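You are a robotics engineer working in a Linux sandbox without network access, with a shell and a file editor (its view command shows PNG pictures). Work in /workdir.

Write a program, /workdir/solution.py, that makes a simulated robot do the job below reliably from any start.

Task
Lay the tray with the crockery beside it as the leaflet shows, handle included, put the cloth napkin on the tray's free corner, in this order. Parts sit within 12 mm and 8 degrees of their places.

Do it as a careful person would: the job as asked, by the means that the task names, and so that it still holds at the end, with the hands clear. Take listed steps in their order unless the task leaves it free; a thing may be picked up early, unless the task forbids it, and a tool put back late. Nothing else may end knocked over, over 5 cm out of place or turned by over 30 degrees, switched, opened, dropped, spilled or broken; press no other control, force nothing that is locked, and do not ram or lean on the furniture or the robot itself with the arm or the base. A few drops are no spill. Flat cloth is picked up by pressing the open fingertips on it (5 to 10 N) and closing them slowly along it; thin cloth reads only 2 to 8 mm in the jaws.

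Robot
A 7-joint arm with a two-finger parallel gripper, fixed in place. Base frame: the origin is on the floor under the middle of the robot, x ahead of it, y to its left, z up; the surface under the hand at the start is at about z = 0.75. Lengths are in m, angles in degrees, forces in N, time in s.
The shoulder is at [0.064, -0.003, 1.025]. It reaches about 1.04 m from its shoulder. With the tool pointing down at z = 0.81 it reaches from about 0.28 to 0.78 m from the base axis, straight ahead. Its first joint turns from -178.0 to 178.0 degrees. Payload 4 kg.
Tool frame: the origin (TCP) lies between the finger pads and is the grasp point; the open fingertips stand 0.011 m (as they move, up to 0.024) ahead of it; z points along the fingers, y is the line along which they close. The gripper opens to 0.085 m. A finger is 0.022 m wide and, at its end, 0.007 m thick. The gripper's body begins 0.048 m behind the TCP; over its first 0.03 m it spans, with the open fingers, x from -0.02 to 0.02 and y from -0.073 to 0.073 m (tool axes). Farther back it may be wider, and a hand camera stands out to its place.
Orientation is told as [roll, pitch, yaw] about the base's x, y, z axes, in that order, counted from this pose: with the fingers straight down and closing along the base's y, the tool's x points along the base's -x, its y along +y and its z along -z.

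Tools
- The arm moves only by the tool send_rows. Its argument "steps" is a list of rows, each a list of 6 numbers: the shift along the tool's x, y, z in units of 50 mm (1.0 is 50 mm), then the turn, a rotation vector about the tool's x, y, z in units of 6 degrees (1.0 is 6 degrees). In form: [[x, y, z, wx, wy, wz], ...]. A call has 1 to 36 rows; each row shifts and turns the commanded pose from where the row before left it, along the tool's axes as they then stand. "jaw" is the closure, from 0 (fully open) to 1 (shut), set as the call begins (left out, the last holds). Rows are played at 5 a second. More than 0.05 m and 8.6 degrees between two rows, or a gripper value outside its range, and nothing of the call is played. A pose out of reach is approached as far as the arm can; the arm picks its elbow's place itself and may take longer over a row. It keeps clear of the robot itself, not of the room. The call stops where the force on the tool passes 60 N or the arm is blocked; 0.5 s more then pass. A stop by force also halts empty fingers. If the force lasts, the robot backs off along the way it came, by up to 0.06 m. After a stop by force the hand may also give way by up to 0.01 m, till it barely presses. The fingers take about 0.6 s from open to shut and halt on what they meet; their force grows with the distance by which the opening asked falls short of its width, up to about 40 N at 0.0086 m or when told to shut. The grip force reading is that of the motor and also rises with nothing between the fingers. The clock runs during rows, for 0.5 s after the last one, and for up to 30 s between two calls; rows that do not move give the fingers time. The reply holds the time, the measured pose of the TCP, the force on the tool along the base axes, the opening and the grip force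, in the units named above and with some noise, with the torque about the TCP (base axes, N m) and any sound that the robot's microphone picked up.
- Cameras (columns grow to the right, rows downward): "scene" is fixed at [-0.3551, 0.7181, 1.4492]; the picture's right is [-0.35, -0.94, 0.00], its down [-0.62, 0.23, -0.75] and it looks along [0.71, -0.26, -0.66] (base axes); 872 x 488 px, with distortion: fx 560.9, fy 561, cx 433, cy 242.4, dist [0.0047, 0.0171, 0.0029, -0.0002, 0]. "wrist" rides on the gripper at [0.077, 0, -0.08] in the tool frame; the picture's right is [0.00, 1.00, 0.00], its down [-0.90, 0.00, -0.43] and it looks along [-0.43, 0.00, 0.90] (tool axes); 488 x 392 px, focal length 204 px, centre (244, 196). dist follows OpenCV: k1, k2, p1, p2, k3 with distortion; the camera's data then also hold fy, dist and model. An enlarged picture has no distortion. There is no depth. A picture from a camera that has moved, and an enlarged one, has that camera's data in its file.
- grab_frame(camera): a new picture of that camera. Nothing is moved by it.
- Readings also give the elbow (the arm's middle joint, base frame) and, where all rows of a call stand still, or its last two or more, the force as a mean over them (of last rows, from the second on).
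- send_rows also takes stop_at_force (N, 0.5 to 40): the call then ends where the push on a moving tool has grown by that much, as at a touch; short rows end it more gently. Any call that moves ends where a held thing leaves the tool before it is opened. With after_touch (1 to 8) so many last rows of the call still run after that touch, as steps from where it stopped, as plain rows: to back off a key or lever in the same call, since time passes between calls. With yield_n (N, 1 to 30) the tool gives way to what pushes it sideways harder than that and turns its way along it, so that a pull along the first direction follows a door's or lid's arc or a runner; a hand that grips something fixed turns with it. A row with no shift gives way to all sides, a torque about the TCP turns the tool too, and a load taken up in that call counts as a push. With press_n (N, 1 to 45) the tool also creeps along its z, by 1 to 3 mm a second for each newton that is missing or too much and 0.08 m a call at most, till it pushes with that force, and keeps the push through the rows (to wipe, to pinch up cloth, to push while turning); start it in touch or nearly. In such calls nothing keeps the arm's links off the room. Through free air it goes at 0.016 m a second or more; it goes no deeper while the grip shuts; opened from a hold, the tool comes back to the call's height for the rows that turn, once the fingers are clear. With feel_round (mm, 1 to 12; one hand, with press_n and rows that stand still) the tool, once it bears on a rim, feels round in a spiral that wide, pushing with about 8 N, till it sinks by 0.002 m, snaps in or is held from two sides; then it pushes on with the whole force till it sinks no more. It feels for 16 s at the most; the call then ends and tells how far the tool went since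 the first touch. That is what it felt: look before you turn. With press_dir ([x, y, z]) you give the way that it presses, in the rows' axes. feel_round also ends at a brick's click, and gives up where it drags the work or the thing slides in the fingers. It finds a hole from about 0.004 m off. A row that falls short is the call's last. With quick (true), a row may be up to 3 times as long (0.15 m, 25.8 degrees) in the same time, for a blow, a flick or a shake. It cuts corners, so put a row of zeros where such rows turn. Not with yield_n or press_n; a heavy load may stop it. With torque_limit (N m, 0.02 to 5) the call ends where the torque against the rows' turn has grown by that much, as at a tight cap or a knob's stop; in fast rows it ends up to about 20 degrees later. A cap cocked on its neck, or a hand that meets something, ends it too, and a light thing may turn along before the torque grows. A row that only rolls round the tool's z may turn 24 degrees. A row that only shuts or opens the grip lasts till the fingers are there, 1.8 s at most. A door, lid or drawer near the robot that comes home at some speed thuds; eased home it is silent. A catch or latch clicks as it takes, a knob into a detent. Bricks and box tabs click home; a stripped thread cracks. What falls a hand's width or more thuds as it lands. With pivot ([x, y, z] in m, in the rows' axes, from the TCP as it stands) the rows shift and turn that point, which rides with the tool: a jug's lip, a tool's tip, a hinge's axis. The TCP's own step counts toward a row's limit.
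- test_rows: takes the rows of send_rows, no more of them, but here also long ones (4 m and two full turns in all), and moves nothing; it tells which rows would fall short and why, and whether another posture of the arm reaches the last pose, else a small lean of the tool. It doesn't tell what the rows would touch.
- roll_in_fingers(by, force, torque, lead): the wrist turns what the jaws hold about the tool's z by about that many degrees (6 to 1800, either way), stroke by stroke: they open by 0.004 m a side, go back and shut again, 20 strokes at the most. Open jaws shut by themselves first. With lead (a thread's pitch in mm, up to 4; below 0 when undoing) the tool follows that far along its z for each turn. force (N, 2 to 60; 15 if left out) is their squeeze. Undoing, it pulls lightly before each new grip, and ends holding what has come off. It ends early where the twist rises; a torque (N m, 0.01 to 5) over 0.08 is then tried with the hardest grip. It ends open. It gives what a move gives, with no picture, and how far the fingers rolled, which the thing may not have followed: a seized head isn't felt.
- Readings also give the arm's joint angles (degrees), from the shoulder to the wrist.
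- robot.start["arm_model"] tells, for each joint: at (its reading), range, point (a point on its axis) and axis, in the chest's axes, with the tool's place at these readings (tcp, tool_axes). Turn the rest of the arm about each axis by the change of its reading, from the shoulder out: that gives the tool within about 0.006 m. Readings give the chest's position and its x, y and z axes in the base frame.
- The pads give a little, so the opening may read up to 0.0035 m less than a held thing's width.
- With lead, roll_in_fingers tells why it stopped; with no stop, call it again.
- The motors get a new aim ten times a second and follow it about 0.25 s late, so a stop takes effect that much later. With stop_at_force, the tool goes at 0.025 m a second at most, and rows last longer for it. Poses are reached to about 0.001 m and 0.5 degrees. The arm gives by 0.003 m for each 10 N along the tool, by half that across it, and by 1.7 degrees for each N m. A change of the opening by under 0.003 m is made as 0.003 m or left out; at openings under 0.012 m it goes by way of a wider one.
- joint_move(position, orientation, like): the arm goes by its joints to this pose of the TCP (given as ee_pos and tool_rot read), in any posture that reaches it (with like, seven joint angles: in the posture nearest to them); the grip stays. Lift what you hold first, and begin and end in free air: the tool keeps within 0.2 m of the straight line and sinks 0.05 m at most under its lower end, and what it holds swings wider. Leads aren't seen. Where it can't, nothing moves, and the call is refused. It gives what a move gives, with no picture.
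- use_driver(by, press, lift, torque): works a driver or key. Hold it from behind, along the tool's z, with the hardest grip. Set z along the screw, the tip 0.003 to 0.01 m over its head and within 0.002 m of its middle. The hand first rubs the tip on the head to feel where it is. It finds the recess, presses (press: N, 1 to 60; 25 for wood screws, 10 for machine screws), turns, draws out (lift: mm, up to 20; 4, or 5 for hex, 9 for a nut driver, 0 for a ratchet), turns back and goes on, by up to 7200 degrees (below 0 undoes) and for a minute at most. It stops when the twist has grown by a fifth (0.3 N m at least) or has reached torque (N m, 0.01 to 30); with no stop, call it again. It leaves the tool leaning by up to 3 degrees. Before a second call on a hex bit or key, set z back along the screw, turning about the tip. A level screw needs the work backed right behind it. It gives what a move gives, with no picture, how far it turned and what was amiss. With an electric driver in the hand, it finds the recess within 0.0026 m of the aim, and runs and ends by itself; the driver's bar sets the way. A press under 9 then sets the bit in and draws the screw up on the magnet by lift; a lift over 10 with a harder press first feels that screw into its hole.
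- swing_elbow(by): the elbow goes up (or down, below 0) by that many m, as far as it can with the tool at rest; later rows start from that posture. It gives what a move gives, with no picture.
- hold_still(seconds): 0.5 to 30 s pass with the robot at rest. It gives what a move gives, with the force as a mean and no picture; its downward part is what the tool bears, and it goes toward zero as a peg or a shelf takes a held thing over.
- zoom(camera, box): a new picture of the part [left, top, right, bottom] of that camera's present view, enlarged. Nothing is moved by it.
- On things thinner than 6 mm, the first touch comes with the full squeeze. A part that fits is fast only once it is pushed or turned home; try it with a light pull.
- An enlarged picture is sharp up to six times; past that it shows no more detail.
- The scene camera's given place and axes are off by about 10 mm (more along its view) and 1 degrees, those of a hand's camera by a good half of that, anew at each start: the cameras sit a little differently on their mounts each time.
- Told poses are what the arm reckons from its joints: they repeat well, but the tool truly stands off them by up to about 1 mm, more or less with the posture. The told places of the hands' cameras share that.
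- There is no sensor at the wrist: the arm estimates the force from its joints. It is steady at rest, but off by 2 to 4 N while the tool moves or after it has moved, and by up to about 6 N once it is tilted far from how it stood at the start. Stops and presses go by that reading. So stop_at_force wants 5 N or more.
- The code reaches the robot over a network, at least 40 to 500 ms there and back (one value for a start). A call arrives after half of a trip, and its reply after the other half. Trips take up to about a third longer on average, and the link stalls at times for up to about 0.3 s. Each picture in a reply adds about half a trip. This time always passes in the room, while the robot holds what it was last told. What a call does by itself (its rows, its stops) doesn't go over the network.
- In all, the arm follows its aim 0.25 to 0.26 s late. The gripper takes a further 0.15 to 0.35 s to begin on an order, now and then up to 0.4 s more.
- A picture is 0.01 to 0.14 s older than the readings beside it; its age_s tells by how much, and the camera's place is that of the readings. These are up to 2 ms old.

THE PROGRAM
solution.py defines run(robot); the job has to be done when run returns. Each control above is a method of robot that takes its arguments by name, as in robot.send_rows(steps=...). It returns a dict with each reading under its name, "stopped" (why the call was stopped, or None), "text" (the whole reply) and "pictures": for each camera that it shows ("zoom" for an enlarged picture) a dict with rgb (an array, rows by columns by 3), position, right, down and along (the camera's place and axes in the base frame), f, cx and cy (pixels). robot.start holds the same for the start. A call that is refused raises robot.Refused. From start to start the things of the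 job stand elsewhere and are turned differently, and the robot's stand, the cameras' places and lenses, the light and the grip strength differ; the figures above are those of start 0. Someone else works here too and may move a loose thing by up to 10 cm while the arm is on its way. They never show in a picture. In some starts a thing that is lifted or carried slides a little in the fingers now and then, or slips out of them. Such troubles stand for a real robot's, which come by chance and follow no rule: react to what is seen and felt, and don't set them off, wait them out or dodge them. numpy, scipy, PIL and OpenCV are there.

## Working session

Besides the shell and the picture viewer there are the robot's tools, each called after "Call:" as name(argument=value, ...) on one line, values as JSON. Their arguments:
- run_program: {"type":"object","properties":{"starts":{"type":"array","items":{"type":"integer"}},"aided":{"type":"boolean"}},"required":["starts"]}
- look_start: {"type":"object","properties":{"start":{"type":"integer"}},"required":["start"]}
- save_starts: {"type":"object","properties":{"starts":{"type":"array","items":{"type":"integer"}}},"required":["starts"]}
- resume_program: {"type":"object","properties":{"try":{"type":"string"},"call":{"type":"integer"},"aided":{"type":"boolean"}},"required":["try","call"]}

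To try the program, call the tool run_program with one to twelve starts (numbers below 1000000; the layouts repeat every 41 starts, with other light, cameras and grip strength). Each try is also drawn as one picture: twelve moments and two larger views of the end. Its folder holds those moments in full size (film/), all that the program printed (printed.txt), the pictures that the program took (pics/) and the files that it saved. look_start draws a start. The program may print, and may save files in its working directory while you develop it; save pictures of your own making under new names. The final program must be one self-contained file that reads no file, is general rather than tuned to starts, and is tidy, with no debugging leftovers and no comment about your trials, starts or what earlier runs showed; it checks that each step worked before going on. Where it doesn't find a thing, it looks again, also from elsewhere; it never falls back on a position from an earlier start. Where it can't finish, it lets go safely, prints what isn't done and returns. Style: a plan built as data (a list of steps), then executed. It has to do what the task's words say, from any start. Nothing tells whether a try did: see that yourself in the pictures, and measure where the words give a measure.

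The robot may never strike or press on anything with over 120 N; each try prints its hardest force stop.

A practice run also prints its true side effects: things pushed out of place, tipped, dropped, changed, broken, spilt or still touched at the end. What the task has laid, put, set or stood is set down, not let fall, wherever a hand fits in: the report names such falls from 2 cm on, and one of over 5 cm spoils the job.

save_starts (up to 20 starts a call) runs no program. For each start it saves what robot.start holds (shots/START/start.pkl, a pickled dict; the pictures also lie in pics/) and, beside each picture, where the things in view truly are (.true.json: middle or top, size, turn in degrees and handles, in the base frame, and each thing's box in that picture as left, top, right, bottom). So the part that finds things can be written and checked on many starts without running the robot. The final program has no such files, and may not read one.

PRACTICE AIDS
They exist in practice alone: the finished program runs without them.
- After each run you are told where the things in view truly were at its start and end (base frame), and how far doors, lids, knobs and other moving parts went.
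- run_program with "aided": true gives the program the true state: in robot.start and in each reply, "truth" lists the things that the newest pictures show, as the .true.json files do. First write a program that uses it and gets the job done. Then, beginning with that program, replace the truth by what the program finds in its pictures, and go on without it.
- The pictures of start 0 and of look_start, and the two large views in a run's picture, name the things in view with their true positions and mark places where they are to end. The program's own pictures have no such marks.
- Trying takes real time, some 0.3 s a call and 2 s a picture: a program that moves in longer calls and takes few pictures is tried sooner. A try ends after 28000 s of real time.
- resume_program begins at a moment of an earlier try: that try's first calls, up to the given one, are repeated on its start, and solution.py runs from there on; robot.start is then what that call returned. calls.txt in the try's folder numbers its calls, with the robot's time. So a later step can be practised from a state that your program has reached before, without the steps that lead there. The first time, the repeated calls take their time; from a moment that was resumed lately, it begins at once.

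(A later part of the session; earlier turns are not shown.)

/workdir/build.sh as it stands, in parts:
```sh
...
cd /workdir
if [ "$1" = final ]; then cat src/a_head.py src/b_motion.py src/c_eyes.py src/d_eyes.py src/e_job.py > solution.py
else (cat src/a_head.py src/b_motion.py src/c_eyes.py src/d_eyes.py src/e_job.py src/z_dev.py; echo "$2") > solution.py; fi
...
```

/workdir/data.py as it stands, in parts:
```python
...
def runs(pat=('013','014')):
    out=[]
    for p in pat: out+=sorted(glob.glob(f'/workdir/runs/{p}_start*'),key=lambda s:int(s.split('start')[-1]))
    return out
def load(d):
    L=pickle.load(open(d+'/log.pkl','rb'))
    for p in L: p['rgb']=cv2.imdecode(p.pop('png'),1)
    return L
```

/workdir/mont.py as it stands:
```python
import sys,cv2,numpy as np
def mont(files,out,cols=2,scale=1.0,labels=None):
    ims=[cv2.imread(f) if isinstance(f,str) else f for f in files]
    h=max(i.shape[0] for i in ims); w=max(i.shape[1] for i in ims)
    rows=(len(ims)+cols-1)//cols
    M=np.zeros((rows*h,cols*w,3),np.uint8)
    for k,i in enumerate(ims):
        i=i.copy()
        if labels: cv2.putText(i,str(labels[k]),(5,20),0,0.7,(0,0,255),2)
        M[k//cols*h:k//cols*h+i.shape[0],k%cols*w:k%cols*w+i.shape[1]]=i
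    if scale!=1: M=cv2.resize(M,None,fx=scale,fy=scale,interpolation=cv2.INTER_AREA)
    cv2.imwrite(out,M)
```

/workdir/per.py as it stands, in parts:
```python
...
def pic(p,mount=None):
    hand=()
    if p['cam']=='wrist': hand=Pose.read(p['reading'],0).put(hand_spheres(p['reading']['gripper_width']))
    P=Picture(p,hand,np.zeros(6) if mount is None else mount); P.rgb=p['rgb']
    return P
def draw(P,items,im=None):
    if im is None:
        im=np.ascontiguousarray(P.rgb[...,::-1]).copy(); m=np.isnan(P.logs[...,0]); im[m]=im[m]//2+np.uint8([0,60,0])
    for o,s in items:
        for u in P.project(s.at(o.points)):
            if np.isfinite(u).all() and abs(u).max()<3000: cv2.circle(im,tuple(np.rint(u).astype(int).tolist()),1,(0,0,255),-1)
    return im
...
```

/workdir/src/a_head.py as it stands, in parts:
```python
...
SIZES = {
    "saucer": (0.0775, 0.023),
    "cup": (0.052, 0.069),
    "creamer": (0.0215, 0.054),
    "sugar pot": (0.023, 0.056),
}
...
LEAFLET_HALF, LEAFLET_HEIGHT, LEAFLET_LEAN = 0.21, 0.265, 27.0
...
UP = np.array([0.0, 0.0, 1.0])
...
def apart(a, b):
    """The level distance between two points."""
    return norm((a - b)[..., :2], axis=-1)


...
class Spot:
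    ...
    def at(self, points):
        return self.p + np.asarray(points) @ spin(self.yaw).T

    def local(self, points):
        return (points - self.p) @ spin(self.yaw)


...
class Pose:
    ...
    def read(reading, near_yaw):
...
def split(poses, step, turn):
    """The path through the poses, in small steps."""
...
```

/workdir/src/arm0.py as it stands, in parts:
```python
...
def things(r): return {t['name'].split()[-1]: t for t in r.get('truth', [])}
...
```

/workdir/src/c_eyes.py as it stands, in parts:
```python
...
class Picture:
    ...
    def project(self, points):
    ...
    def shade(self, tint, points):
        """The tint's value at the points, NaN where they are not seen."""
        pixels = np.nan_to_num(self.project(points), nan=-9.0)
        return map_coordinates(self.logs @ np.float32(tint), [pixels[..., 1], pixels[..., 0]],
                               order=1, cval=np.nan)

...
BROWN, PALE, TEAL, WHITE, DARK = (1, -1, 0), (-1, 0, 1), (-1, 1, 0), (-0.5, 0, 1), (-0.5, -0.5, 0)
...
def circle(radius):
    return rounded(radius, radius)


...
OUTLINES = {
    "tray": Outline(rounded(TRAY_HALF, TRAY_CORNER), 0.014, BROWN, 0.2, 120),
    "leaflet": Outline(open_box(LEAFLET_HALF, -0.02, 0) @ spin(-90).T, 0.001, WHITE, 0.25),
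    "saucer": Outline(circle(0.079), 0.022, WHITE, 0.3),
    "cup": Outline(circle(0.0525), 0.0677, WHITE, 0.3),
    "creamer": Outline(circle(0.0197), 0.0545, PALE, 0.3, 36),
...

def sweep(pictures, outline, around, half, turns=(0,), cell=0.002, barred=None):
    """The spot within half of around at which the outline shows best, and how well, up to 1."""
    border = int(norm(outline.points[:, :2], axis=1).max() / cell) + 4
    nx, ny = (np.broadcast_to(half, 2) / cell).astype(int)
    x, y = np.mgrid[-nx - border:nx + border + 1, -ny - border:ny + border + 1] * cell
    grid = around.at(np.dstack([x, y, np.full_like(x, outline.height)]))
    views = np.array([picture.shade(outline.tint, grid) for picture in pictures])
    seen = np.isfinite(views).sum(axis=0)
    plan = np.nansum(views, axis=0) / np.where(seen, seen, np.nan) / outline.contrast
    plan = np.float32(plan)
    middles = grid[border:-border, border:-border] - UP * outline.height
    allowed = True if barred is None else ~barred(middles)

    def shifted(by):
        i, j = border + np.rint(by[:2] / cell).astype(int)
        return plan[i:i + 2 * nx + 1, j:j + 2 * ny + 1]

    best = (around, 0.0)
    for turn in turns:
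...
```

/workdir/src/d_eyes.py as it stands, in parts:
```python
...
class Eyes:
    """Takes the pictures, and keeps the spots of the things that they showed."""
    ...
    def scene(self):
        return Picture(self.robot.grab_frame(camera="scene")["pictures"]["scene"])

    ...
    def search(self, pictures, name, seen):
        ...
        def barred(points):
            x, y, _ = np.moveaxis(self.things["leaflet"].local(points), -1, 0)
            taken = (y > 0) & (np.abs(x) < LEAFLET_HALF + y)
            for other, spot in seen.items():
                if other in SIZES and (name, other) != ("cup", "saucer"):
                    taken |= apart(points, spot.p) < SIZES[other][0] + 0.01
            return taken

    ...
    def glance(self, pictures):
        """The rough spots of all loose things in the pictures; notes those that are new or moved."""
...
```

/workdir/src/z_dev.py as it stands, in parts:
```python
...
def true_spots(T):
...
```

```bash
cd /workdir && cat src/e_job.py src/z_dev.py; cat per.py data.py p.sh v.py
```

```text
# ------------------------------------------------------------------------- the job

# Views in the tray's axes: x, y, the camera's height and the wrist's twist.
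SURVEY_VIEWS = [(0.1, -0.06, 0.36, -90), (0.0, -0.06, 0.4, 0), (-0.1, -0.06, 0.36, 90)]
LOOKOUTS = [(0.0, -0.04), (-0.27, -0.06), (0.27, -0.06), (0.0, -0.2), (-0.38, -0.18), (0.38, -0.18)]


class Job:
    def __init__(self, robot):
        self.arm = Arm(robot)
        self.eyes = Eyes(robot, self.arm)
        self.things = self.eyes.things

    # -- getting about

    def travel(self, goal, opening=FULL_OPEN):
        """Go up, across above the crockery and down to the goal, with an empty hand."""
        arm = self.arm
        for height in TRAVEL_HEIGHT + np.array([0, 0.08, 0.16]):
            start, end = arm.pose.raised_to(height), goal.raised_to(height)
            route = find_route(arm, start, end, hand_spheres(FULL_OPEN), self.things)
            if route:
                break
        else:
            raise Unfinished("no clear way for the hand")
        risen = arm.is_at(start) or arm.go(start, step=0.03)
        if not (risen and arm.go(*route, opening=opening)
                and (arm.is_at(goal) or arm.go(goal, step=0.02))):
            raise Unfinished("the arm was stopped on its way")

    def look_down(self, point, height):
        self.travel(pose_to_view(self.arm, np.r_[point[:2], TABLE], height))
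        picture = self.eyes.wide()
        self.eyes.follow_tray([picture])
        return picture

    # -- finding things

    def survey(self, _):
        """Find the tray, the leaflet and the loose things, and learn how the hand's camera sits."""
        arm, eyes = self.arm, self.eyes
        ahead = bearing(arm.pose.p)
        for turn in (None, 0, 50, -50, 100, -100):
            if turn is not None:
                arm.swing(pose_to_view(arm, heading(wrap(ahead + turn)) * 0.45 + UP * TABLE, 0.44))
            if not (eyes.find_tray([eyes.scene()]) or eyes.find_tray([eyes.wide()])):
                continue
            pictures = []
            for x, y, height, twist in SURVEY_VIEWS:
                pose = pose_to_view(arm, self.things["tray"].at((x, y, 0)), height, twist)
                if arm.go(pose) if pictures else arm.swing(pose):
                    pictures.append(eyes.wide())
            if len(pictures) < len(SURVEY_VIEWS) or not eyes.follow_tray(pictures, 0):
                continue
            pictures = eyes.learn_seat(pictures, ["tray"])
            if eyes.follow_tray(pictures, 0) and eyes.find_leaflet(pictures):
                eyes.glance(pictures)
                pictures = eyes.learn_seat(pictures, ["tray", "saucer", "cup", "creamer"])
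                eyes.follow_tray(pictures, 0)
                return
        raise Unfinished("the tray with its leaflet was not found")

    def find(self, name):
        """Measure a thing from straight above; where it is not there, look from elsewhere."""
        height = 0.31 if name in ("saucer", "cup") else 0.25
        points = [self.things[name].p] if name in self.things else []
        for point in points + [self.things["tray"].at((x, y, 0)) for x, y in LOOKOUTS]:
            for _ in range(3):
                picture = self.look_down(point, height)
                spot = self.eyes.glance([picture]).get(name)
                if spot is None:
                    break
                if apart(spot.p, point) < 0.03:
                    exact = self.eyes.measure(picture, name, spot)
                    if exact is not None:
                        self.things[name] = exact
                        return exact
                point = spot.p
        raise Unfinished(f"the {name} was not found standing on the table or the tray")

    # -- laying

    def goal(self, name):
        """Where the thing's foot belongs, and the way that it is to point."""
        tray = self.things["tray"]
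        x, y, way = LEAFLET.get(name, FREE_CORNER)
        target = self.things["saucer"].p + UP * WELL if name == "cup" else tray.at((x, y, TRAY_FLOOR))
        return target, None if way is None else tray.yaw + way

    def in_place(self, name, spot, limits):
        target, way = self.goal(name)
        distance, angle = (NAPKIN_SLACK + limits[0], 0) if name == "napkin" else limits
        return apart(spot.p, target) < distance and (way is None or abs(wrap(way - spot.yaw)) < angle)

    def turns(self, name, spot, way):
        """The turns that a move may give the thing, each with its cost."""
        if name == "napkin":
            return [(wrap(self.things["tray"].yaw - spot.yaw, 90), 0)]
        if way is None:
            return [(turn, (turn / 90) ** 2) for turn in range(-135, 136, 15)]
        turn = wrap(way - spot.yaw)
        parts = [(turn * part, 12 - 6 * part) for part in (0.7, 0.5, 0.3, 0) if abs(turn) > 30]
        return [(turn, 0), (turn - np.sign(turn) * 360, 2), *parts]

    def lay(self, name, limits=SNUG):
        """Move the thing until it measures in its place."""
        for attempt in range(ATTEMPTS + 1):
            spot = self.find(name)
            if self.in_place(name, spot, limits if attempt < 4 else PASSABLE):
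                return
            if attempt == ATTEMPTS or name == "saucer" and "cup" in self.things \
                    and self.eyes.over_saucer(self.things["cup"].p):
                break
            target, way = self.goal(name)
            move = plan_move(self.arm, name, spot, target, self.turns(name, spot, way), self.things)
            if self.pick(name, move.grasp):
                if self.carry(name, move):
                    self.things[name] = Spot(target, spot.yaw + move.place.yaw - move.grasp.pose.yaw)
                else:
                    shift = (self.arm.pose.p - move.grasp.pose.p) * (1, 1, 0)
                    self.things[name] = Spot(spot.p + shift, spot.yaw)
        raise Unfinished(f"the {name} is not in its place")

    def check(self, *names):
        for name in names:
            self.lay(name, PASSABLE)

    def withdraw(self, _):
        self.travel(pose_to_view(self.arm, self.things["tray"].at((0, -0.12, 0)), 0.35))

    # -- handling

    def holds(self, name):
        return self.arm.gripping and self.arm.width < GRIPS[name][1]

    def pick(self, name, grasp):
        """Take hold of the thing, unless it is seen or felt to be elsewhere."""
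        arm = self.arm
        entry = grasp.entry(grasp.pose)
        self.travel(entry, grasp.opening)
        if not (arm.is_at(entry) and self.eyes.still_there(name)):
            return False
        if name == "napkin":
            arm.go(grasp.pose.shifted(-UP * 0.004), step=0.005, stop_at_force=5)
            arm.stay(press_n=7)
            for opening in (0.03, 0.015, 0.0):
                arm.stay(2, opening=opening, press_n=7)
        elif arm.go(grasp.pose, step=0.005, stop_at_force=10):
            arm.stay(4, opening=GRIPS[name][0])
        if self.holds(name):
            return True
        self.let_go(name, grasp)
        return False

    def carry(self, name, move):
        """Bring the held thing to its place and set it down; False if it ended elsewhere."""
        arm, (lifted, *way) = self.arm, move.route
        arrived = arm.go(lifted, step=0.01) and self.holds(name) \
            and arm.go(*way, step=0.016, turn=5) and self.holds(name) and arm.is_at(way[-1])
        if arrived:
            self.set_down(name, move.place)
        elif arm.gripping:
            self.set_down(name, arm.pose.shifted(UP * (move.grasp.pose.p[2] - arm.pose.p[2])))
        self.let_go(name, move.grasp)
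        return arrived

    def set_down(self, name, place):
        """Lower the held thing until it is borne."""
        arm = self.arm
        if name == "saucer":
            # It hangs aslant and levels out only after its foot has touched.
            arm.go(place.shifted(UP * 0.002), step=0.005, stop_at_force=20)
            return
        for force in (6, 10):
            arm.go(place.shifted(-UP * 0.003), step=0.004, stop_at_force=force)
            if arm.pose.p[2] < place.p[2] + 0.004 or not arm.gripping:
                break

    def let_go(self, name, grasp):
        arm = self.arm
        if name == "napkin" and arm.gripping:
            # Opening under a light press smooths the pinched fold out again.
            for opening in (0.015, 0.03, 0.05):
                arm.stay(3, opening=opening, press_n=4)
        else:
            arm.stay(4, opening=grasp.opening)
        arm.go(grasp.entry(arm.pose), step=0.01)


def run(robot):
    job = Job(robot)
    for done, (step, *names) in enumerate(PLAN):
        try:
            getattr(job, step)(*names)
        except (Unfinished, robot.Refused) as trouble:
            print(f"Stopped: {trouble}.")
            print("Not done:", "; ".join(f"{step} {', '.join(names)}" for step, *names in PLAN[done:]))
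            return
    print("The tray is laid and the napkin lies on its free corner.")


# ---- development harness
import pickle, time, traceback
NAMES = {'saucer': 'saucer', 'cup': 'cup', 'creamer': 'creamer', 'pot': 'sugar pot', 'napkin': 'napkin', 'tray': 'tray', 'leaflet': 'leaflet', 'corner': 'corner'}
def true_spots(T):
    out = {}
    for k, t in T.items():
        if k not in NAMES: continue
        n = NAMES[k]; p = np.array(t.get('centre', t.get('top')), float); yaw = t.get('yaw', 0.0)
        if n in SIZES: p[2] -= SIZES[n][1] / 2; p[2] = max(p[2], TABLE) if t['tilt'] < 3 else p[2]
        if n == 'cup': p -= heading(yaw) * 0.0145
        if n == 'creamer': yaw += 180
        if n == 'napkin':
            c = np.array(t['corners'], np.float32)[:, :2].copy(); (x, y), _, a = cv2.minAreaRect(c)
            ty = T['corner']['yaw'] if 'corner' in T else -44; yaw = ty + wrap(a - ty, 90); p[2] = TABLE if p[2] < 0.755 else 0.754
        if n == 'tray': p[2] = TABLE
        if n == 'leaflet': p[2] = TABLE; p -= heading(yaw + 90) * 0.0965
        out[n] = Spot(p, yaw)
    c = out.pop('corner', None)
    if c is not None and 'tray' not in out:
        out['tray'] = Spot(c.at((-0.082, 0.0345, -0.004)), c.yaw)
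    if 'leaflet' not in out and 'tray' in out: out['leaflet'] = Spot(out['tray'].at((0, 0.13, 0)), out['tray'].yaw)
    return out
class Proxy:
    def __init__(s, robot):
        s.robot = robot; s.start = robot.start; s.Refused = robot.Refused; s.tag = 'start'; s.log = []; s.last = robot.start; s.T = {}; s.n = 0; s.out = open('trace.txt', 'w'); s.eyes = None
        s.note(robot.start, 'start')
    def say(s, *a): print(*a, file=s.out, flush=True)
    def note(s, r, kind, kw=None):
        for t in r.get('truth') or []:
            k = t['name'].split()[-1]; o = s.T.get(k); c = t.get('centre', t.get('top'))
            if k not in NAMES: continue
            if o is not None and (norm(np.subtract(c, o.get('centre', o.get('top')))) > 0.0025 or abs(wrap(t.get('yaw', 0) - o.get('yaw', 0))) > 2 or abs(t.get('tilt', 0) - o.get('tilt', 0)) > 2):
                s.say('     true', k, o.get('centre', o.get('top')), '->', c, 'yaw', o.get('yaw'), '->', t.get('yaw'), 'tilt', t.get('tilt'), '@', s.tag)
            s.T[k] = t
        for cam, p in (r.get('pictures') or {}).items():
            p = dict(p); rgb = p.pop('rgb')
            s.log.append(dict(p, png=cv2.imencode('.png', rgb)[1], cam=(kw or {}).get('camera', cam), zoom=cam == 'zoom', tag=s.tag, call=s.n, truth=dict(s.T), reading={k: s.last[k] for k in ('ee_pos', 'tool_rot', 'gripper_width')},
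                              seat=None if s.eyes is None else s.eyes.seat, things=None if s.eyes is None else {k: (v.p, v.yaw) for k, v in s.eyes.things.items()}))
    def __getattr__(s, name):
        def call(**kw):
            try: r = getattr(s.robot, name)(**kw)
            except s.Refused as e: s.say('REFUSED', name, e); raise
            s.n += 1
            if 'ee_pos' in r and name not in ('grab_frame', 'zoom'):
                s.last = r
                extra = [k + ':' + str(v) for k, v in r.items() if not k.startswith(('mean', 'stopped')) and k not in ('text', 'time', 'ee_pos', 'tool_rot', 'force', 'ft_torque', 'gripper_width', 'grip_force', 'joint angles', 'elbow', "joints allow a turn about the tool's z of", 'chest position', 'chest axes', 'truth', 'pictures')]
                s.say(s.n, s.tag, 't=%.0f' % r['time'], 'n=%d' % len(kw.get('steps', [])), r['ee_pos'], 'F', r['force'], 'w', r['gripper_width'], 'g', r['grip_force'], 'q', [int(q) for q in r['joint angles']], ('STOP ' + r['stopped'][:60]) if r['stopped'] else '', ('EXTRA ' + str(extra)[:200]) if extra else '')
            if name == 'test_rows' and 'would fall short' in r: s.say('   TEST', r['text'][:150])
            s.note(r, name, kw)
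            return r
        return call
def _watch(cls, meth, show=None, tag=False):
    f = getattr(cls, meth)
    def g(self, *a, **k):
        R = self.arm.robot; R.eyes = getattr(self, 'eyes', self)
        if tag: R.tag = meth + ' ' + a[0]
        r = f(self, *a, **k)
        if show: R.say(meth.upper(), show(self, a, r))
        return r
    setattr(cls, meth, g)
def _vs(R, name, spot):
    if spot is None: return 'None'
    t = true_spots(R.T).get(name); s = '%s %.1f' % (spot.p.round(4).tolist(), wrap(spot.yaw))
    return s if t is None else s + ' err %.1f mm %.1f deg' % (apart(spot.p, t.p) * 1000, wrap(spot.yaw - t.yaw, 360 if name in ('cup', 'creamer', 'tray', 'leaflet') else 90 if name == 'napkin' else 1e-3))
_watch(Job, 'survey', lambda s, a, r: 'seat %s %s\n   ' % ((s.eyes.seat[:3] * 1000).round(1), np.degrees(s.eyes.seat[3:]).round(2)) + '\n   '.join(n + ' ' + _vs(s.arm.robot, n, v) for n, v in s.things.items()), True)
_watch(Job, 'find', lambda s, a, r: a[0] + ' ' + _vs(s.arm.robot, a[0], r) + ' off %.1f mm %.1f deg' % (apart(r.p, s.goal(a[0])[0]) * 1000, wrap((s.goal(a[0])[1] or r.yaw) - r.yaw)) + ' tray ' + _vs(s.arm.robot, 'tray', s.things['tray']), True)
_watch(Job, 'pick', lambda s, a, r: (a[0], r, 'lean', a[1].pose.lean.round().tolist(), 'cost %.1f' % a[1].cost), True)
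_watch(Job, 'carry', lambda s, a, r: (a[0], r, 'turn %.0f' % (a[1].place.yaw - a[1].grasp.pose.yaw), 'lift %.3f' % (a[1].route[0].p[2] - a[1].grasp.pose.p[2])), True)
_watch(Job, 'set_down', None, True); _watch(Job, 'let_go', None, True)
_watch(Eyes, 'glance', lambda s, a, r: ' '.join(n[:3] + ('' if n not in true_spots(s.robot.T) else ':%.0f' % (apart(v.p, true_spots(s.robot.T)[n].p) * 1000)) for n, v in r.items()))
_watch(Eyes, 'measure', lambda s, a, r: 'ok' if r else 'FAILED')
_watch(Eyes, 'still_there', lambda s, a, r: (a[0], r))
_run = run
def run(robot):
    proxy = Proxy(robot); t = time.time()
    try: _run(proxy)
    finally:
        pickle.dump(proxy.log, open('log.pkl', 'wb')); proxy.say('real %.0f s' % (time.time() - t))
import numpy as np,cv2,time,pickle,sys
src=''.join(open('/workdir/src/'+f).read() for f in ('a_head.py','b_motion.py','c_eyes.py','d_eyes.py'))
z=open('/workdir/src/z_dev.py').read()
src+=z[:z.index('class Proxy')]
exec(src)
import data
from mont import mont
def pic(p,mount=None):
    hand=()
    if p['cam']=='wrist': hand=Pose.read(p['reading'],0).put(hand_spheres(p['reading']['gripper_width']))
    P=Picture(p,hand,np.zeros(6) if mount is None else mount); P.rgb=p['rgb']
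    return P
def draw(P,items,im=None):
    if im is None:
        im=np.ascontiguousarray(P.rgb[...,::-1]).copy(); m=np.isnan(P.logs[...,0]); im[m]=im[m]//2+np.uint8([0,60,0])
    for o,s in items:
        for u in P.project(s.at(o.points)):
            if np.isfinite(u).all() and abs(u).max()<3000: cv2.circle(im,tuple(np.rint(u).astype(int).tolist()),1,(0,0,255),-1)
    return im
def err(s,t,per=360): return '%5.1f %5.1f %5.1f'%(*((s.p-t.p)[:2]*1000),wrap(s.yaw-t.yaw,per))
import glob,pickle,cv2,numpy as np
def runs(pat=('013','014')):
    out=[]
    for p in pat: out+=sorted(glob.glob(f'/workdir/runs/{p}_start*'),key=lambda s:int(s.split('start')[-1]))
    return out
def load(d):
    L=pickle.load(open(d+'/log.pkl','rb'))
    for p in L: p['rgb']=cv2.imdecode(p.pop('png'),1)
    return L
#!/bin/bash
for n in "$@"; do for d in /workdir/runs/$(printf %03d ${n%%_*})_start${S:-*}; do echo "== $d"; grep -E "${G:-.}" $d/trace.txt | grep -v '^ *$' | cut -c1-${W:-260}; done; done
import sys,pickle,glob,cv2,numpy as np
from mont import mont
def rundir(n):
    n=str(n)
    if ':' in n:
        a,b=n.split(':'); return glob.glob('/workdir/runs/%03d_start%s'%(int(a),b))[0]
    return glob.glob('/workdir/runs/%03d_*'%int(n))[0]
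def load(n):
    L=pickle.load(open(rundir(n)+'/log.pkl','rb'))
    for p in L: p['rgb']=cv2.imdecode(p.pop('png'),1)
    return L
if __name__=='__main__':
    L=load(sys.argv[1])
    idx=eval(sys.argv[4]) if len(sys.argv)>4 else range(2,len(L))
    mont([L[i]['rgb'][...,::-1] for i in idx],'tmp/a.png',cols=int(sys.argv[2]),scale=float(sys.argv[3]),labels=[f"{i} {L[i]['tag']}" for i in idx])
    print(len(L))
```

```bash
cd /workdir && cat > t10.py <<'EOF'
from per import *
mounts=pickle.load(open('tmp/mounts.pkl','rb'))
for d in data.runs(('013','014','015')):
    L=data.load(d); out={'sugar pot':[],'creamer':[],'tray':[],'saucer':[]}
    for p in L:
        if p['cam']!='wrist' or p['zoom'] or not p['tag'].split()[0] in ('look','find','survey','check'): continue
        seat=p.get('seat'); seat=mounts.get(d) if seat is None else seat
        P=pic(p,seat); T=true_spots(p['truth'])
        for n in ('sugar pot','creamer'):
            if n in T:
                pts=T[n].p+UP*0.045+np.vstack([circle(0.015)[::20],circle(0.008)[::40]])
                v=P.shade(TEAL,pts)
                if np.isfinite(v).all(): out[n].append(np.median(v))
    print(d[-12:],*['%s %.2f..%.2f'%(n,min(v),max(v)) for n,v in out.items() if v])
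EOF
python3 t10.py
```

```text
s/013_start1 sugar pot 0.02..0.62 creamer 0.13..0.18
s/013_start2 sugar pot 0.47..0.57 creamer 0.05..0.12
s/013_start3 sugar pot 0.46..0.64 creamer 0.00..0.17
s/013_start4 sugar pot 0.49..0.60 creamer 0.09..0.14
s/013_start5 sugar pot 0.56..0.60 creamer -0.00..0.16
s/013_start6 sugar pot 0.47..0.64 creamer 0.11..0.15
s/014_start7 sugar pot 0.50..0.58 creamer -0.00..0.12
s/014_start8 sugar pot 0.57..0.68 creamer 0.08..0.20
s/014_start9 sugar pot 0.57..0.63 creamer 0.08..0.16
/014_start10 sugar pot 0.61..0.67 creamer 0.05..0.19
/014_start11 sugar pot 0.51..0.63 creamer 0.10..0.16
/014_start12 sugar pot 0.50..0.59 creamer 0.09..0.13
/014_start13 sugar pot 0.47..0.62 creamer -0.05..0.13
/014_start14 sugar pot 0.59..0.65 creamer 0.03..0.16
/014_start15 sugar pot 0.52..0.54 creamer 0.15..0.16
/014_start16 sugar pot 0.51..0.63 creamer -0.01..0.18
/014_start17 sugar pot 0.48..0.52 creamer -0.19..0.04
/014_start22 sugar pot 0.47..0.57 creamer -0.03..0.07
/015_start13 sugar pot 0.48..0.66 creamer 0.04..0.14
/015_start15 sugar pot 0.35..0.67 creamer 0.07..0.16
```

```bash
cd /workdir && python3 - <<'EOF'
import v
L=v.load('15:15')
print([(i,p['tag'],p['zoom']) for i,p in enumerate(L)])
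EOF
```

```text
[(0, 'start', False), (1, 'start', False), (2, 'survey table', False), (3, 'survey table', False), (4, 'survey table', False), (5, 'survey table', False), (6, 'find saucer', False), (7, 'find saucer', True), (8, 'pick saucer', False), (9, 'find saucer', False), (10, 'find saucer', True), (11, 'find cup', False), (12, 'find cup', True), (13, 'pick cup', False), (14, 'find cup', False), (15, 'find cup', True), (16, 'find creamer', False), (17, 'find creamer', True), (18, 'pick creamer', False), (19, 'find creamer', False), (20, 'find creamer', False), (21, 'find creamer', False), (22, 'find creamer', False), (23, 'find creamer', False), (24, 'find creamer', False), (25, 'find creamer', False), (26, 'find creamer', False), (27, 'find creamer', False), (28, 'find creamer', False)]
```

```bash
cd /workdir && python3 v.py 15:15 3 1.0 "[3,16,17,19,20,21]"
```

```text
29
```

View /workdir/tmp/a.png

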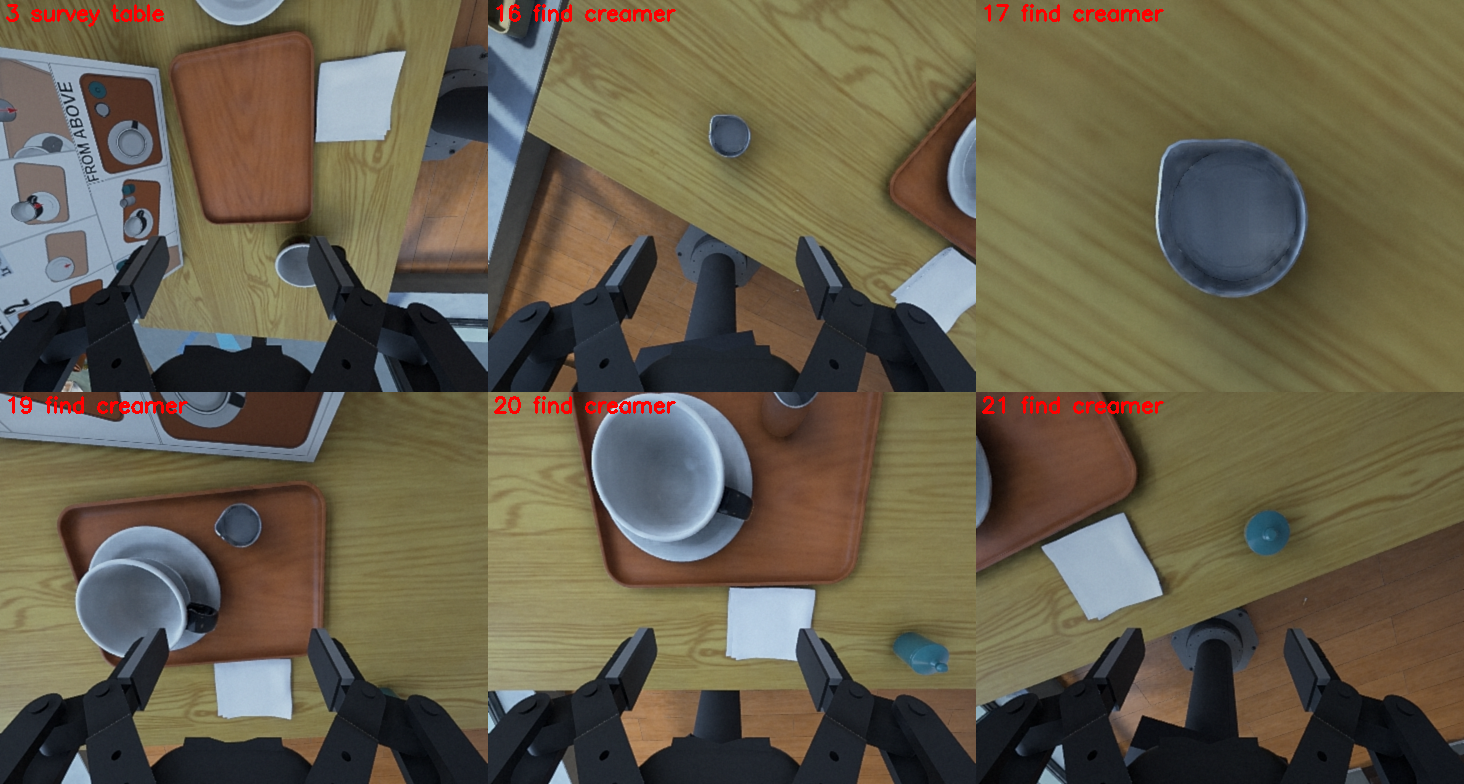

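```bash
cd /workdir && python3 - <<'EOF'
s=open('src/c_eyes.py').read()
s=s.replace('''def sweep(pictures, outline, around, half, turns=(0,), cell=0.002, barred=None):''','''def mean_shade(pictures, tint, points):
    views = np.array([picture.shade(tint, points) for picture in pictures])
    seen = np.isfinite(views).sum(axis=0)
    return np.float32(np.nansum(views, axis=0) / np.where(seen, seen, np.nan))


def sweep(pictures, outline, around, half, turns=(0,), cell=0.002, barred=None):''')
s=s.replace('''    views = np.array([picture.shade(outline.tint, grid) for picture in pictures])
    seen = np.isfinite(views).sum(axis=0)
    plan = np.nansum(views, axis=0) / np.where(seen, seen, np.nan) / outline.contrast
    plan = np.float32(plan)
''','''    plan = mean_shade(pictures, outline.tint, grid) / outline.contrast
''')
open('src/c_eyes.py','w').write(s)
s=open('src/d_eyes.py').read()
s=s.replace('''            taken = (y > 0) & (np.abs(x) < LEAFLET_HALF + y)
''','''            taken = (y > 0) & (np.abs(x) < LEAFLET_HALF + y)
            # The two pots are of a size; only the sugar pot is teal.
            teal = np.nan_to_num(mean_shade(pictures, TEAL, points + UP * 0.042)) > 0.33
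            taken |= (cv2.blur(np.float32(teal), (9, 9)) > 0.5) != (name == "sugar pot")
''')
open('src/d_eyes.py','w').write(s)
EOF
cat > t11.py <<'EOF'
from per import *
from multiprocessing import Pool
mounts=pickle.load(open('tmp/mounts.pkl','rb'))
def one(d):
    L=data.load(d); out=[]; n_ok=0
    for i,p in enumerate(L):
        if p['cam']!='wrist' or p['zoom'] or not p['tag'].split()[0] in ('look','find','check'): continue
        seat=p.get('seat'); seat=mounts.get(d) if seat is None else seat
        P=pic(p,seat); T=true_spots(p['truth'])
        E=Eyes(None,None); E.things.update(T)
        seen=E.glance([P])
        for n in ('sugar pot','saucer','cup','creamer','napkin'):
            if n not in T: continue
            u=P.project(T[n].p+UP*SIZES.get(n,(0,0))[1]); 
            vis=np.isfinite(P.shade(TEAL,T[n].at(OUTLINES[n].points))).mean()
            if n in seen:
                e=apart(seen[n].p,T[n].p)
                if e>0.012: out.append(f"{d[-11:]} {i} {p['tag']}: FALSE {n} {e*1000:.0f} vis {vis:.2f}")
                else: n_ok+=1
            elif vis>0.9 and (apart(P.place,T[n].p)<0.12): out.append(f"{d[-11:]} {i} {p['tag']}: miss {n} vis {vis:.2f} off {apart(P.place,T[n].p):.2f}")
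    return out,n_ok
if __name__=='__main__':
    with Pool(8) as pool: R=pool.map(one,data.runs(sys.argv[1:]))
    for o,n in R:
        for l in o: print(l)
    print(sum(n for o,n in R))
EOF
nproc; time python3 t11.py 013 014 015
```

```text
2
/013_start1 5 look saucer: FALSE sugar pot 23 vis 1.00
/013_start1 5 look saucer: miss saucer vis 1.00 off 0.00
/013_start1 5 look saucer: FALSE creamer 459 vis 0.00
/013_start1 12 look saucer: FALSE napkin 14 vis 0.82
/013_start1 14 look cup: FALSE saucer 12 vis 0.72
/013_start1 14 look cup: miss cup vis 1.00 off 0.00
/013_start1 21 look cup: miss saucer vis 1.00 off 0.00
/013_start1 21 look cup: miss cup vis 1.00 off 0.00
/013_start1 21 look cup: FALSE napkin 18 vis 0.82
/013_start1 28 look cup: miss saucer vis 1.00 off 0.00
/013_start1 28 look cup: miss cup vis 1.00 off 0.00
/013_start1 28 look cup: FALSE napkin 18 vis 0.85
/013_start1 34 look creamer: FALSE napkin 17 vis 0.87
/013_start1 41 look creamer: FALSE napkin 19 vis 1.00
/013_start1 43 look sugar pot: FALSE napkin 13 vis 1.00
/013_start1 50 look sugar pot: FALSE napkin 19 vis 0.83
/013_start2 12 look saucer: FALSE cup 189 vis 0.25
/013_start2 39 look sugar pot: FALSE cup 13 vis 0.88
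/013_start3 12 look saucer: FALSE creamer 135 vis 0.61
/013_start3 12 look saucer: FALSE napkin 13 vis 0.70
/013_start3 14 look cup: FALSE creamer 143 vis 0.11
/013_start3 36 look sugar pot: FALSE napkin 14 vis 1.00
/013_start4 5 look saucer: miss saucer vis 1.00 off 0.00
/013_start4 5 look saucer: FALSE creamer 410 vis 0.00
/013_start4 5 look saucer: FALSE napkin 13 vis 0.73
/013_start4 12 look saucer: FALSE napkin 13 vis 0.70
/013_start4 14 look cup: miss cup vis 1.00 off 0.00
/013_start4 21 look cup: FALSE creamer 22 vis 0.39
/013_start4 21 look cup: FALSE napkin 13 vis 0.70
/013_start4 39 look sugar pot: FALSE napkin 14 vis 1.00
/013_start5 12 look saucer: miss saucer vis 1.00 off 0.00
/013_start5 23 look creamer: FALSE napkin 460 vis 0.53
/013_start6 5 look saucer: FALSE creamer 431 vis 0.00
/014_start8 5 look saucer: FALSE creamer 375 vis 0.00
/014_start8 18 look cup: FALSE creamer 253 vis 0.00
/014_start9 12 look saucer: FALSE creamer 140 vis 0.36
014_start10 5 look saucer: FALSE cup 515 vis 0.00
014_start11 12 look saucer: FALSE creamer 179 vis 0.11
014_start11 23 look creamer: FALSE napkin 469 vis 0.13
014_start13 5 look saucer: FALSE creamer 504 vis 0.00
014_start15 12 look saucer: FALSE napkin 17 vis 0.47
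014_start16 5 look saucer: FALSE creamer 501 vis 0.00
014_start16 12 look saucer: FALSE creamer 169 vis 0.67
014_start16 42 look napkin: FALSE creamer 348 vis 0.00
014_start17 21 look cup: FALSE creamer 336 vis 0.00
014_start22 5 look saucer: FALSE creamer 464 vis 0.00
015_start15 20 find creamer: miss saucer vis 1.00 off 0.07
015_start15 20 find creamer: miss cup vis 0.97 off 0.07
519
real	0m43.252s
user	1m19.370s
sys	0m6.265s
```

```bash
cd /workdir && python3 - <<'EOF'
import pickle,numpy as np
for f in ('tmp/mounts.pkl','tmp/true_mounts.pkl'):
    m=pickle.load(open(f,'rb'))
    for k,v in m.items(): print(f,k,np.round(np.r_[v[:3]*1000,np.degrees(v[3:])],1))
EOF
cat > t12.py <<'EOF'
from per import *
mounts=pickle.load(open('tmp/mounts.pkl','rb'))
ims=[];labs=[]
for a in sys.argv[1:]:
    r,s,i=a.split(':'); d='/workdir/runs/%03d_start%s'%(int(r),s); p=data.load(d)[int(i)]
    seat=p.get('seat'); seat=mounts.get(d) if seat is None else seat
    P=pic(p,seat); T=true_spots(p['truth']); E=Eyes(None,None); E.things.update(T)
    seen=E.glance([P]); ims.append(draw(P,[(OUTLINES[n],s) for n,s in seen.items()])); labs.append(a)
mont(ims,'tmp/a.png',cols=4,scale=1.0,labels=labs)
EOF
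python3 t12.py 13:1:5 13:1:21 13:2:12 13:3:12 13:4:5 13:4:14 13:5:12 13:5:23 14:8:18 14:10:5 14:16:42 15:15:20
```

```text
tmp/mounts.pkl /workdir/runs/014_start7 [-0.7  3.5 -7.1  0.5  0.   0.2]
tmp/mounts.pkl /workdir/runs/014_start8 [-4.5  1.1  1.2  0.7  0.1 -0.3]
tmp/mounts.pkl /workdir/runs/014_start9 [-7.9  7.4 -5.9 -0.2  0.   0.4]
tmp/mounts.pkl /workdir/runs/014_start10 [-4.9  1.3  0.1 -0.4 -0.1 -0.5]
tmp/mounts.pkl /workdir/runs/014_start11 [-1.2  5.  -7.7 -0.6 -0.1 -0.1]
tmp/mounts.pkl /workdir/runs/014_start12 [ 0.6  4.7  4.8  0.1 -0.1 -0.5]
tmp/mounts.pkl /workdir/runs/014_start13 [-4.8 -2.2  6.5 -0.2 -0.9  1. ]
tmp/mounts.pkl /workdir/runs/014_start14 [-4.2  8.2 -7.5  0.6 -0.   0.8]
tmp/mounts.pkl /workdir/runs/014_start16 [-2.4  0.6  5.1  0.2  0.3  0.1]
tmp/mounts.pkl /workdir/runs/014_start17 [ 7.2 -2.8 -9.7  0.2  0.   0.2]
tmp/mounts.pkl /workdir/runs/014_start22 [ 4.  -0.5  0.6 -0.1 -0.3  0.1]
tmp/true_mounts.pkl /workdir/runs/013_start1 [  3.    2.6 -15.8  -0.2  -0.7   0.1]
tmp/true_mounts.pkl /workdir/runs/013_start2 [-2.3 -5.8 -8.7  0.2  0.2  0.6]
tmp/true_mounts.pkl /workdir/runs/013_start3 [ 2.1  6.2  7.3  0.  -0.1 -0.5]
tmp/true_mounts.pkl /workdir/runs/013_start4 [  0.    4.4 -12.4   0.4  -0.1   0. ]
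tmp/true_mounts.pkl /workdir/runs/013_start5 [-1.9 -4.8  5.8 -0.2 -0.5 -0.1]
tmp/true_mounts.pkl /workdir/runs/013_start6 [-0.2 -0.2 -4.5 -0.3 -0.   0.2]
tmp/true_mounts.pkl /workdir/runs/014_start7 [-1.2  0.6 -6.7  0.3  0.3 -0.5]
tmp/true_mounts.pkl /workdir/runs/014_start8 [-3.7 -0.1  1.8  0.6 -0.2 -0.4]
tmp/true_mounts.pkl /workdir/runs/014_start9 [-8.2  6.5 -5.3 -0.2  0.1 -0.1]
tmp/true_mounts.pkl /workdir/runs/014_start10 [-4.8 -0.7  0.3 -0.5 -0.3 -0.5]
tmp/true_mounts.pkl /workdir/runs/014_start11 [-1.7  4.  -7.6 -0.7 -0.1  0.1]
tmp/true_mounts.pkl /workdir/runs/014_start12 [ 1.1  2.3  5.  -0.  -0.3 -0.4]
tmp/true_mounts.pkl /workdir/runs/014_start13 [-4.7 -3.7  7.  -0.3 -0.5  0.3]
tmp/true_mounts.pkl /workdir/runs/014_start14 [-5.4  6.6 -7.7  0.4  0.4  0.3]
tmp/true_mounts.pkl /workdir/runs/014_start16 [-2.9 -0.8  6.3  0.2  0.6 -0.5]
tmp/true_mounts.pkl /workdir/runs/014_start17 [ 7.9 -4.9 -7.5  0.2  0.  -0.1]
tmp/true_mounts.pkl /workdir/runs/014_start22 [ 4.3 -2.3  1.4 -0.1 -0.3 -0. ]
```

View /workdir/tmp/a.png

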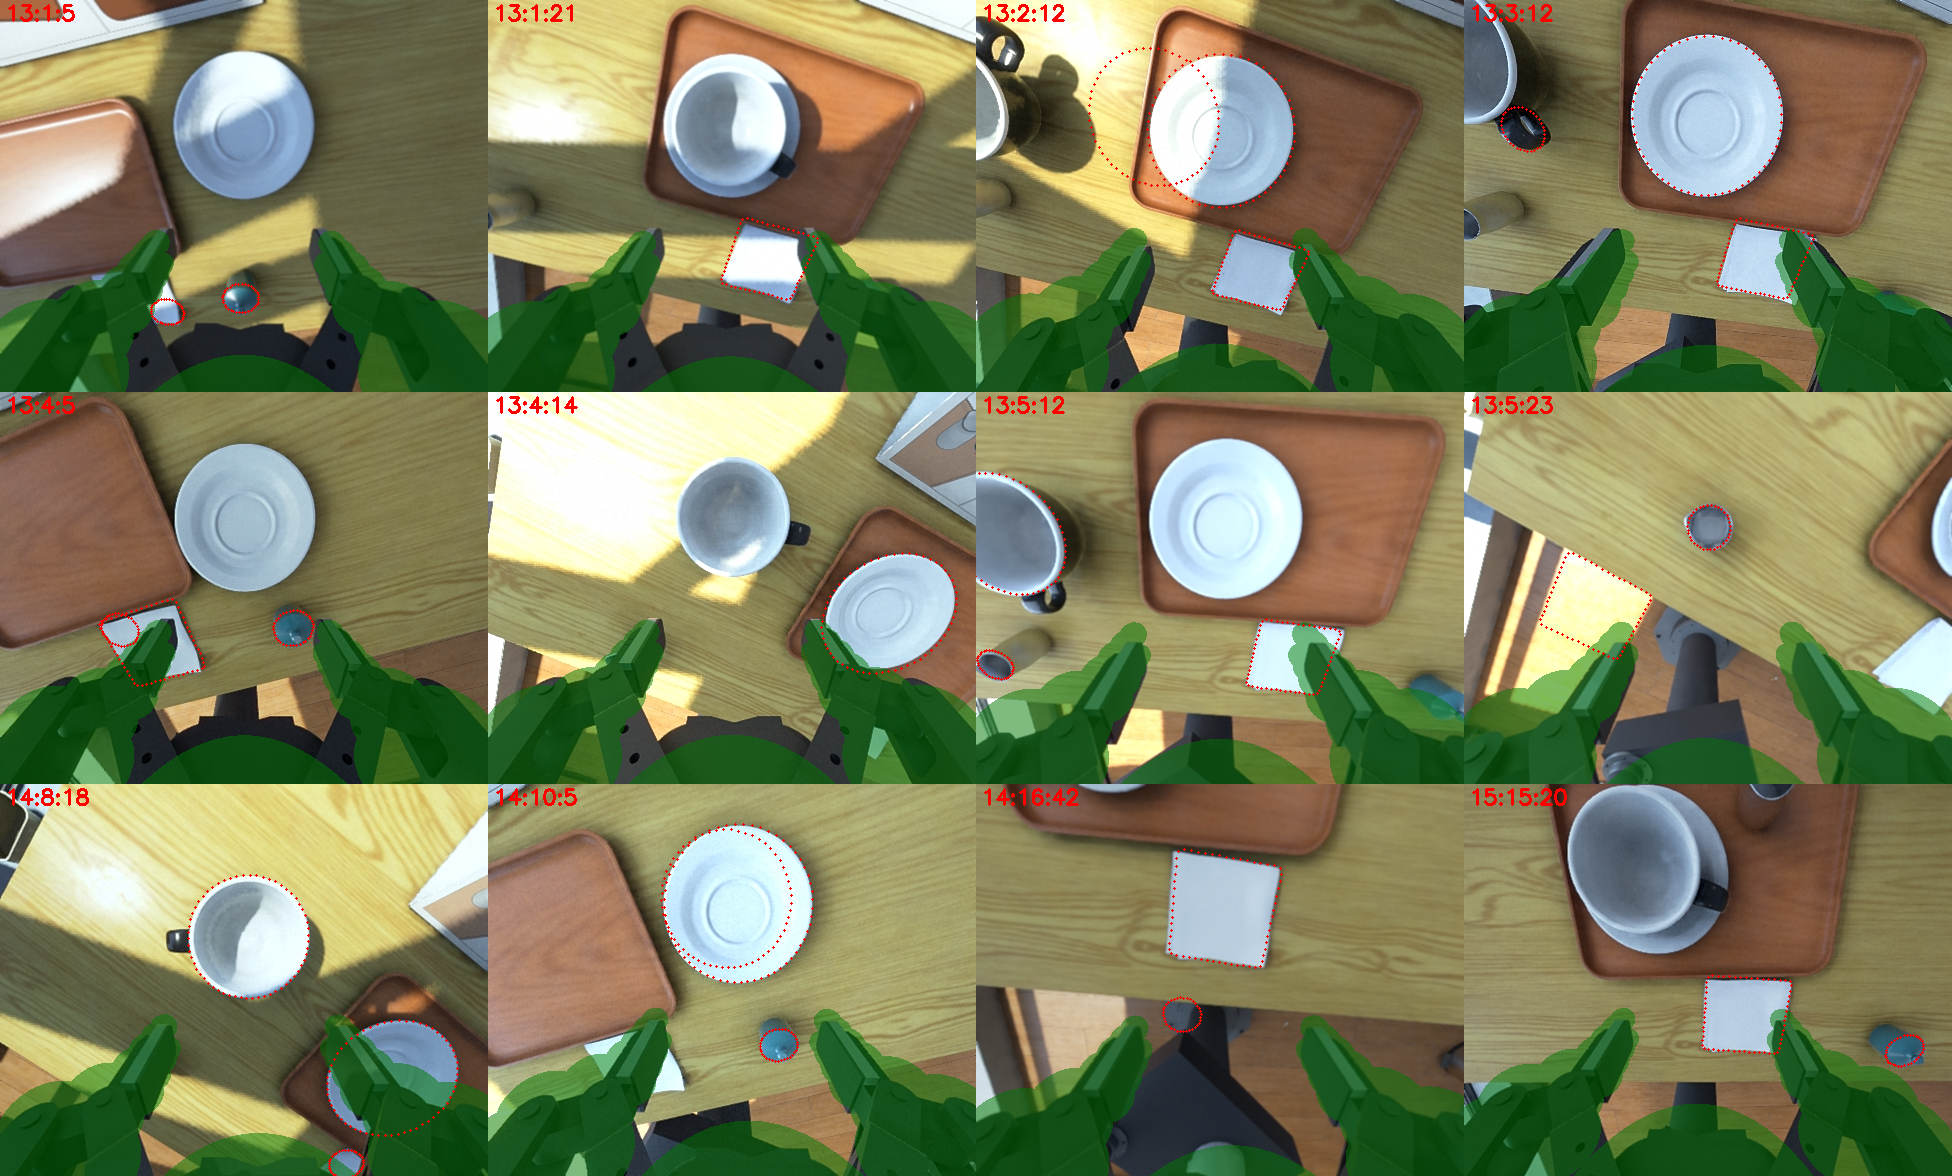

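```bash
cd /workdir && python3 - <<'EOF'
import pickle
m=pickle.load(open('tmp/mounts.pkl','rb')); t=pickle.load(open('tmp/true_mounts.pkl','rb'))
for k,v in t.items(): m.setdefault(k,v)
pickle.dump(m,open('tmp/mounts.pkl','wb'))
EOF
cat > t13.py <<'EOF'
from per import *
import glob,json
rows={}
for s in range(41):
    f=glob.glob(f'shots/{s}/pics/*scene.true.json')[0]
    J=json.load(open(f)); J=J if isinstance(J,list) else J.get('things',J)
    if s==0: print([t['name'] for t in J])
    T=true_spots({t['name'].split()[-1]:t for t in J})
    for n,v in T.items():
        rows.setdefault(n,[]).append(T['tray'].local(v.p)[:2])
for n,v in rows.items():
    v=np.array(v); print(n,len(v),v.min(0).round(3),v.max(0).round(3))
EOF
python3 t13.py
cat > t14.py <<'EOF'
from per import *
from multiprocessing import Pool
mounts=pickle.load(open('tmp/mounts.pkl','rb'))
def one(d):
    L=data.load(d); out=[]
    for i,p in enumerate(L):
        if p['cam']!='wrist' or p['zoom'] or not p['tag'].split()[0] in ('look','find','check'): continue
        seat=p.get('seat'); seat=mounts.get(d) if seat is None else seat
        P=pic(p,seat); T=true_spots(p['truth'])
        if 'cup' not in T or 'saucer' not in T: continue
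        c=T['cup']
        if apart(P.place,c.p)<0.03:
            inner=np.nanmedian(P.shade(DARK,c.p+UP*0.06+circle(0.045)[::10]))
            h=np.nanmedian(P.shade(DARK,c.at([(x,y,0.057) for x in (0.062,0.066,0.07) for y in (-0.005,0,0.005)])))
            out.append(round(h-inner,2))
    return out
if __name__=='__main__':
    with Pool(2) as pool: R=pool.map(one,data.runs(sys.argv[1:]))
    print(sorted(sum(R,[])))
EOF
python3 t14.py 013 014 015
```

```text
['saucer', 'coffee cup', 'steel creamer', 'small sugar pot', 'cloth napkin', "tray's free corner", 'wooden tray']
saucer 41 [ 0.225 -0.083] [0.286 0.045]
cup 41 [-0.312 -0.087] [-0.197  0.02 ]
creamer 41 [-0.348 -0.195] [-0.279 -0.127]
sugar pot 41 [ 0.202 -0.234] [ 0.27  -0.173]
napkin 41 [ 0.052 -0.174] [ 0.053 -0.173]
tray 41 [0. 0.] [0. 0.]
leaflet 41 [-0.    0.13] [0.101 0.166]
[np.float32(0.88), np.float32(0.97), np.float32(1.07), np.float32(1.08), np.float32(1.13), np.float32(1.17), np.float32(1.24), np.float32(1.28), np.float32(1.29), np.float32(1.32), np.float32(1.32), np.float32(1.36), np.float32(1.37), np.float32(1.39), np.float32(1.39), np.float32(1.4), np.float32(1.4), np.float32(1.42), np.float32(1.42), np.float32(1.43), np.float32(1.43), np.float32(1.43), np.float32(1.43), np.float32(1.45), np.float32(1.45), np.float32(1.45), np.float32(1.46), np.float32(1.46), np.float32(1.46), np.float32(1.46), np.float32(1.48), np.float32(1.48), np.float32(1.49), np.float32(1.49), np.float32(1.52), np.float32(1.53), np.float32(1.55), np.float32(1.57), np.float32(1.57), np.float32(1.57), np.float32(1.57), np.float32(1.57), np.float32(1.58), np.float32(1.59), np.float32(1.63)]
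```

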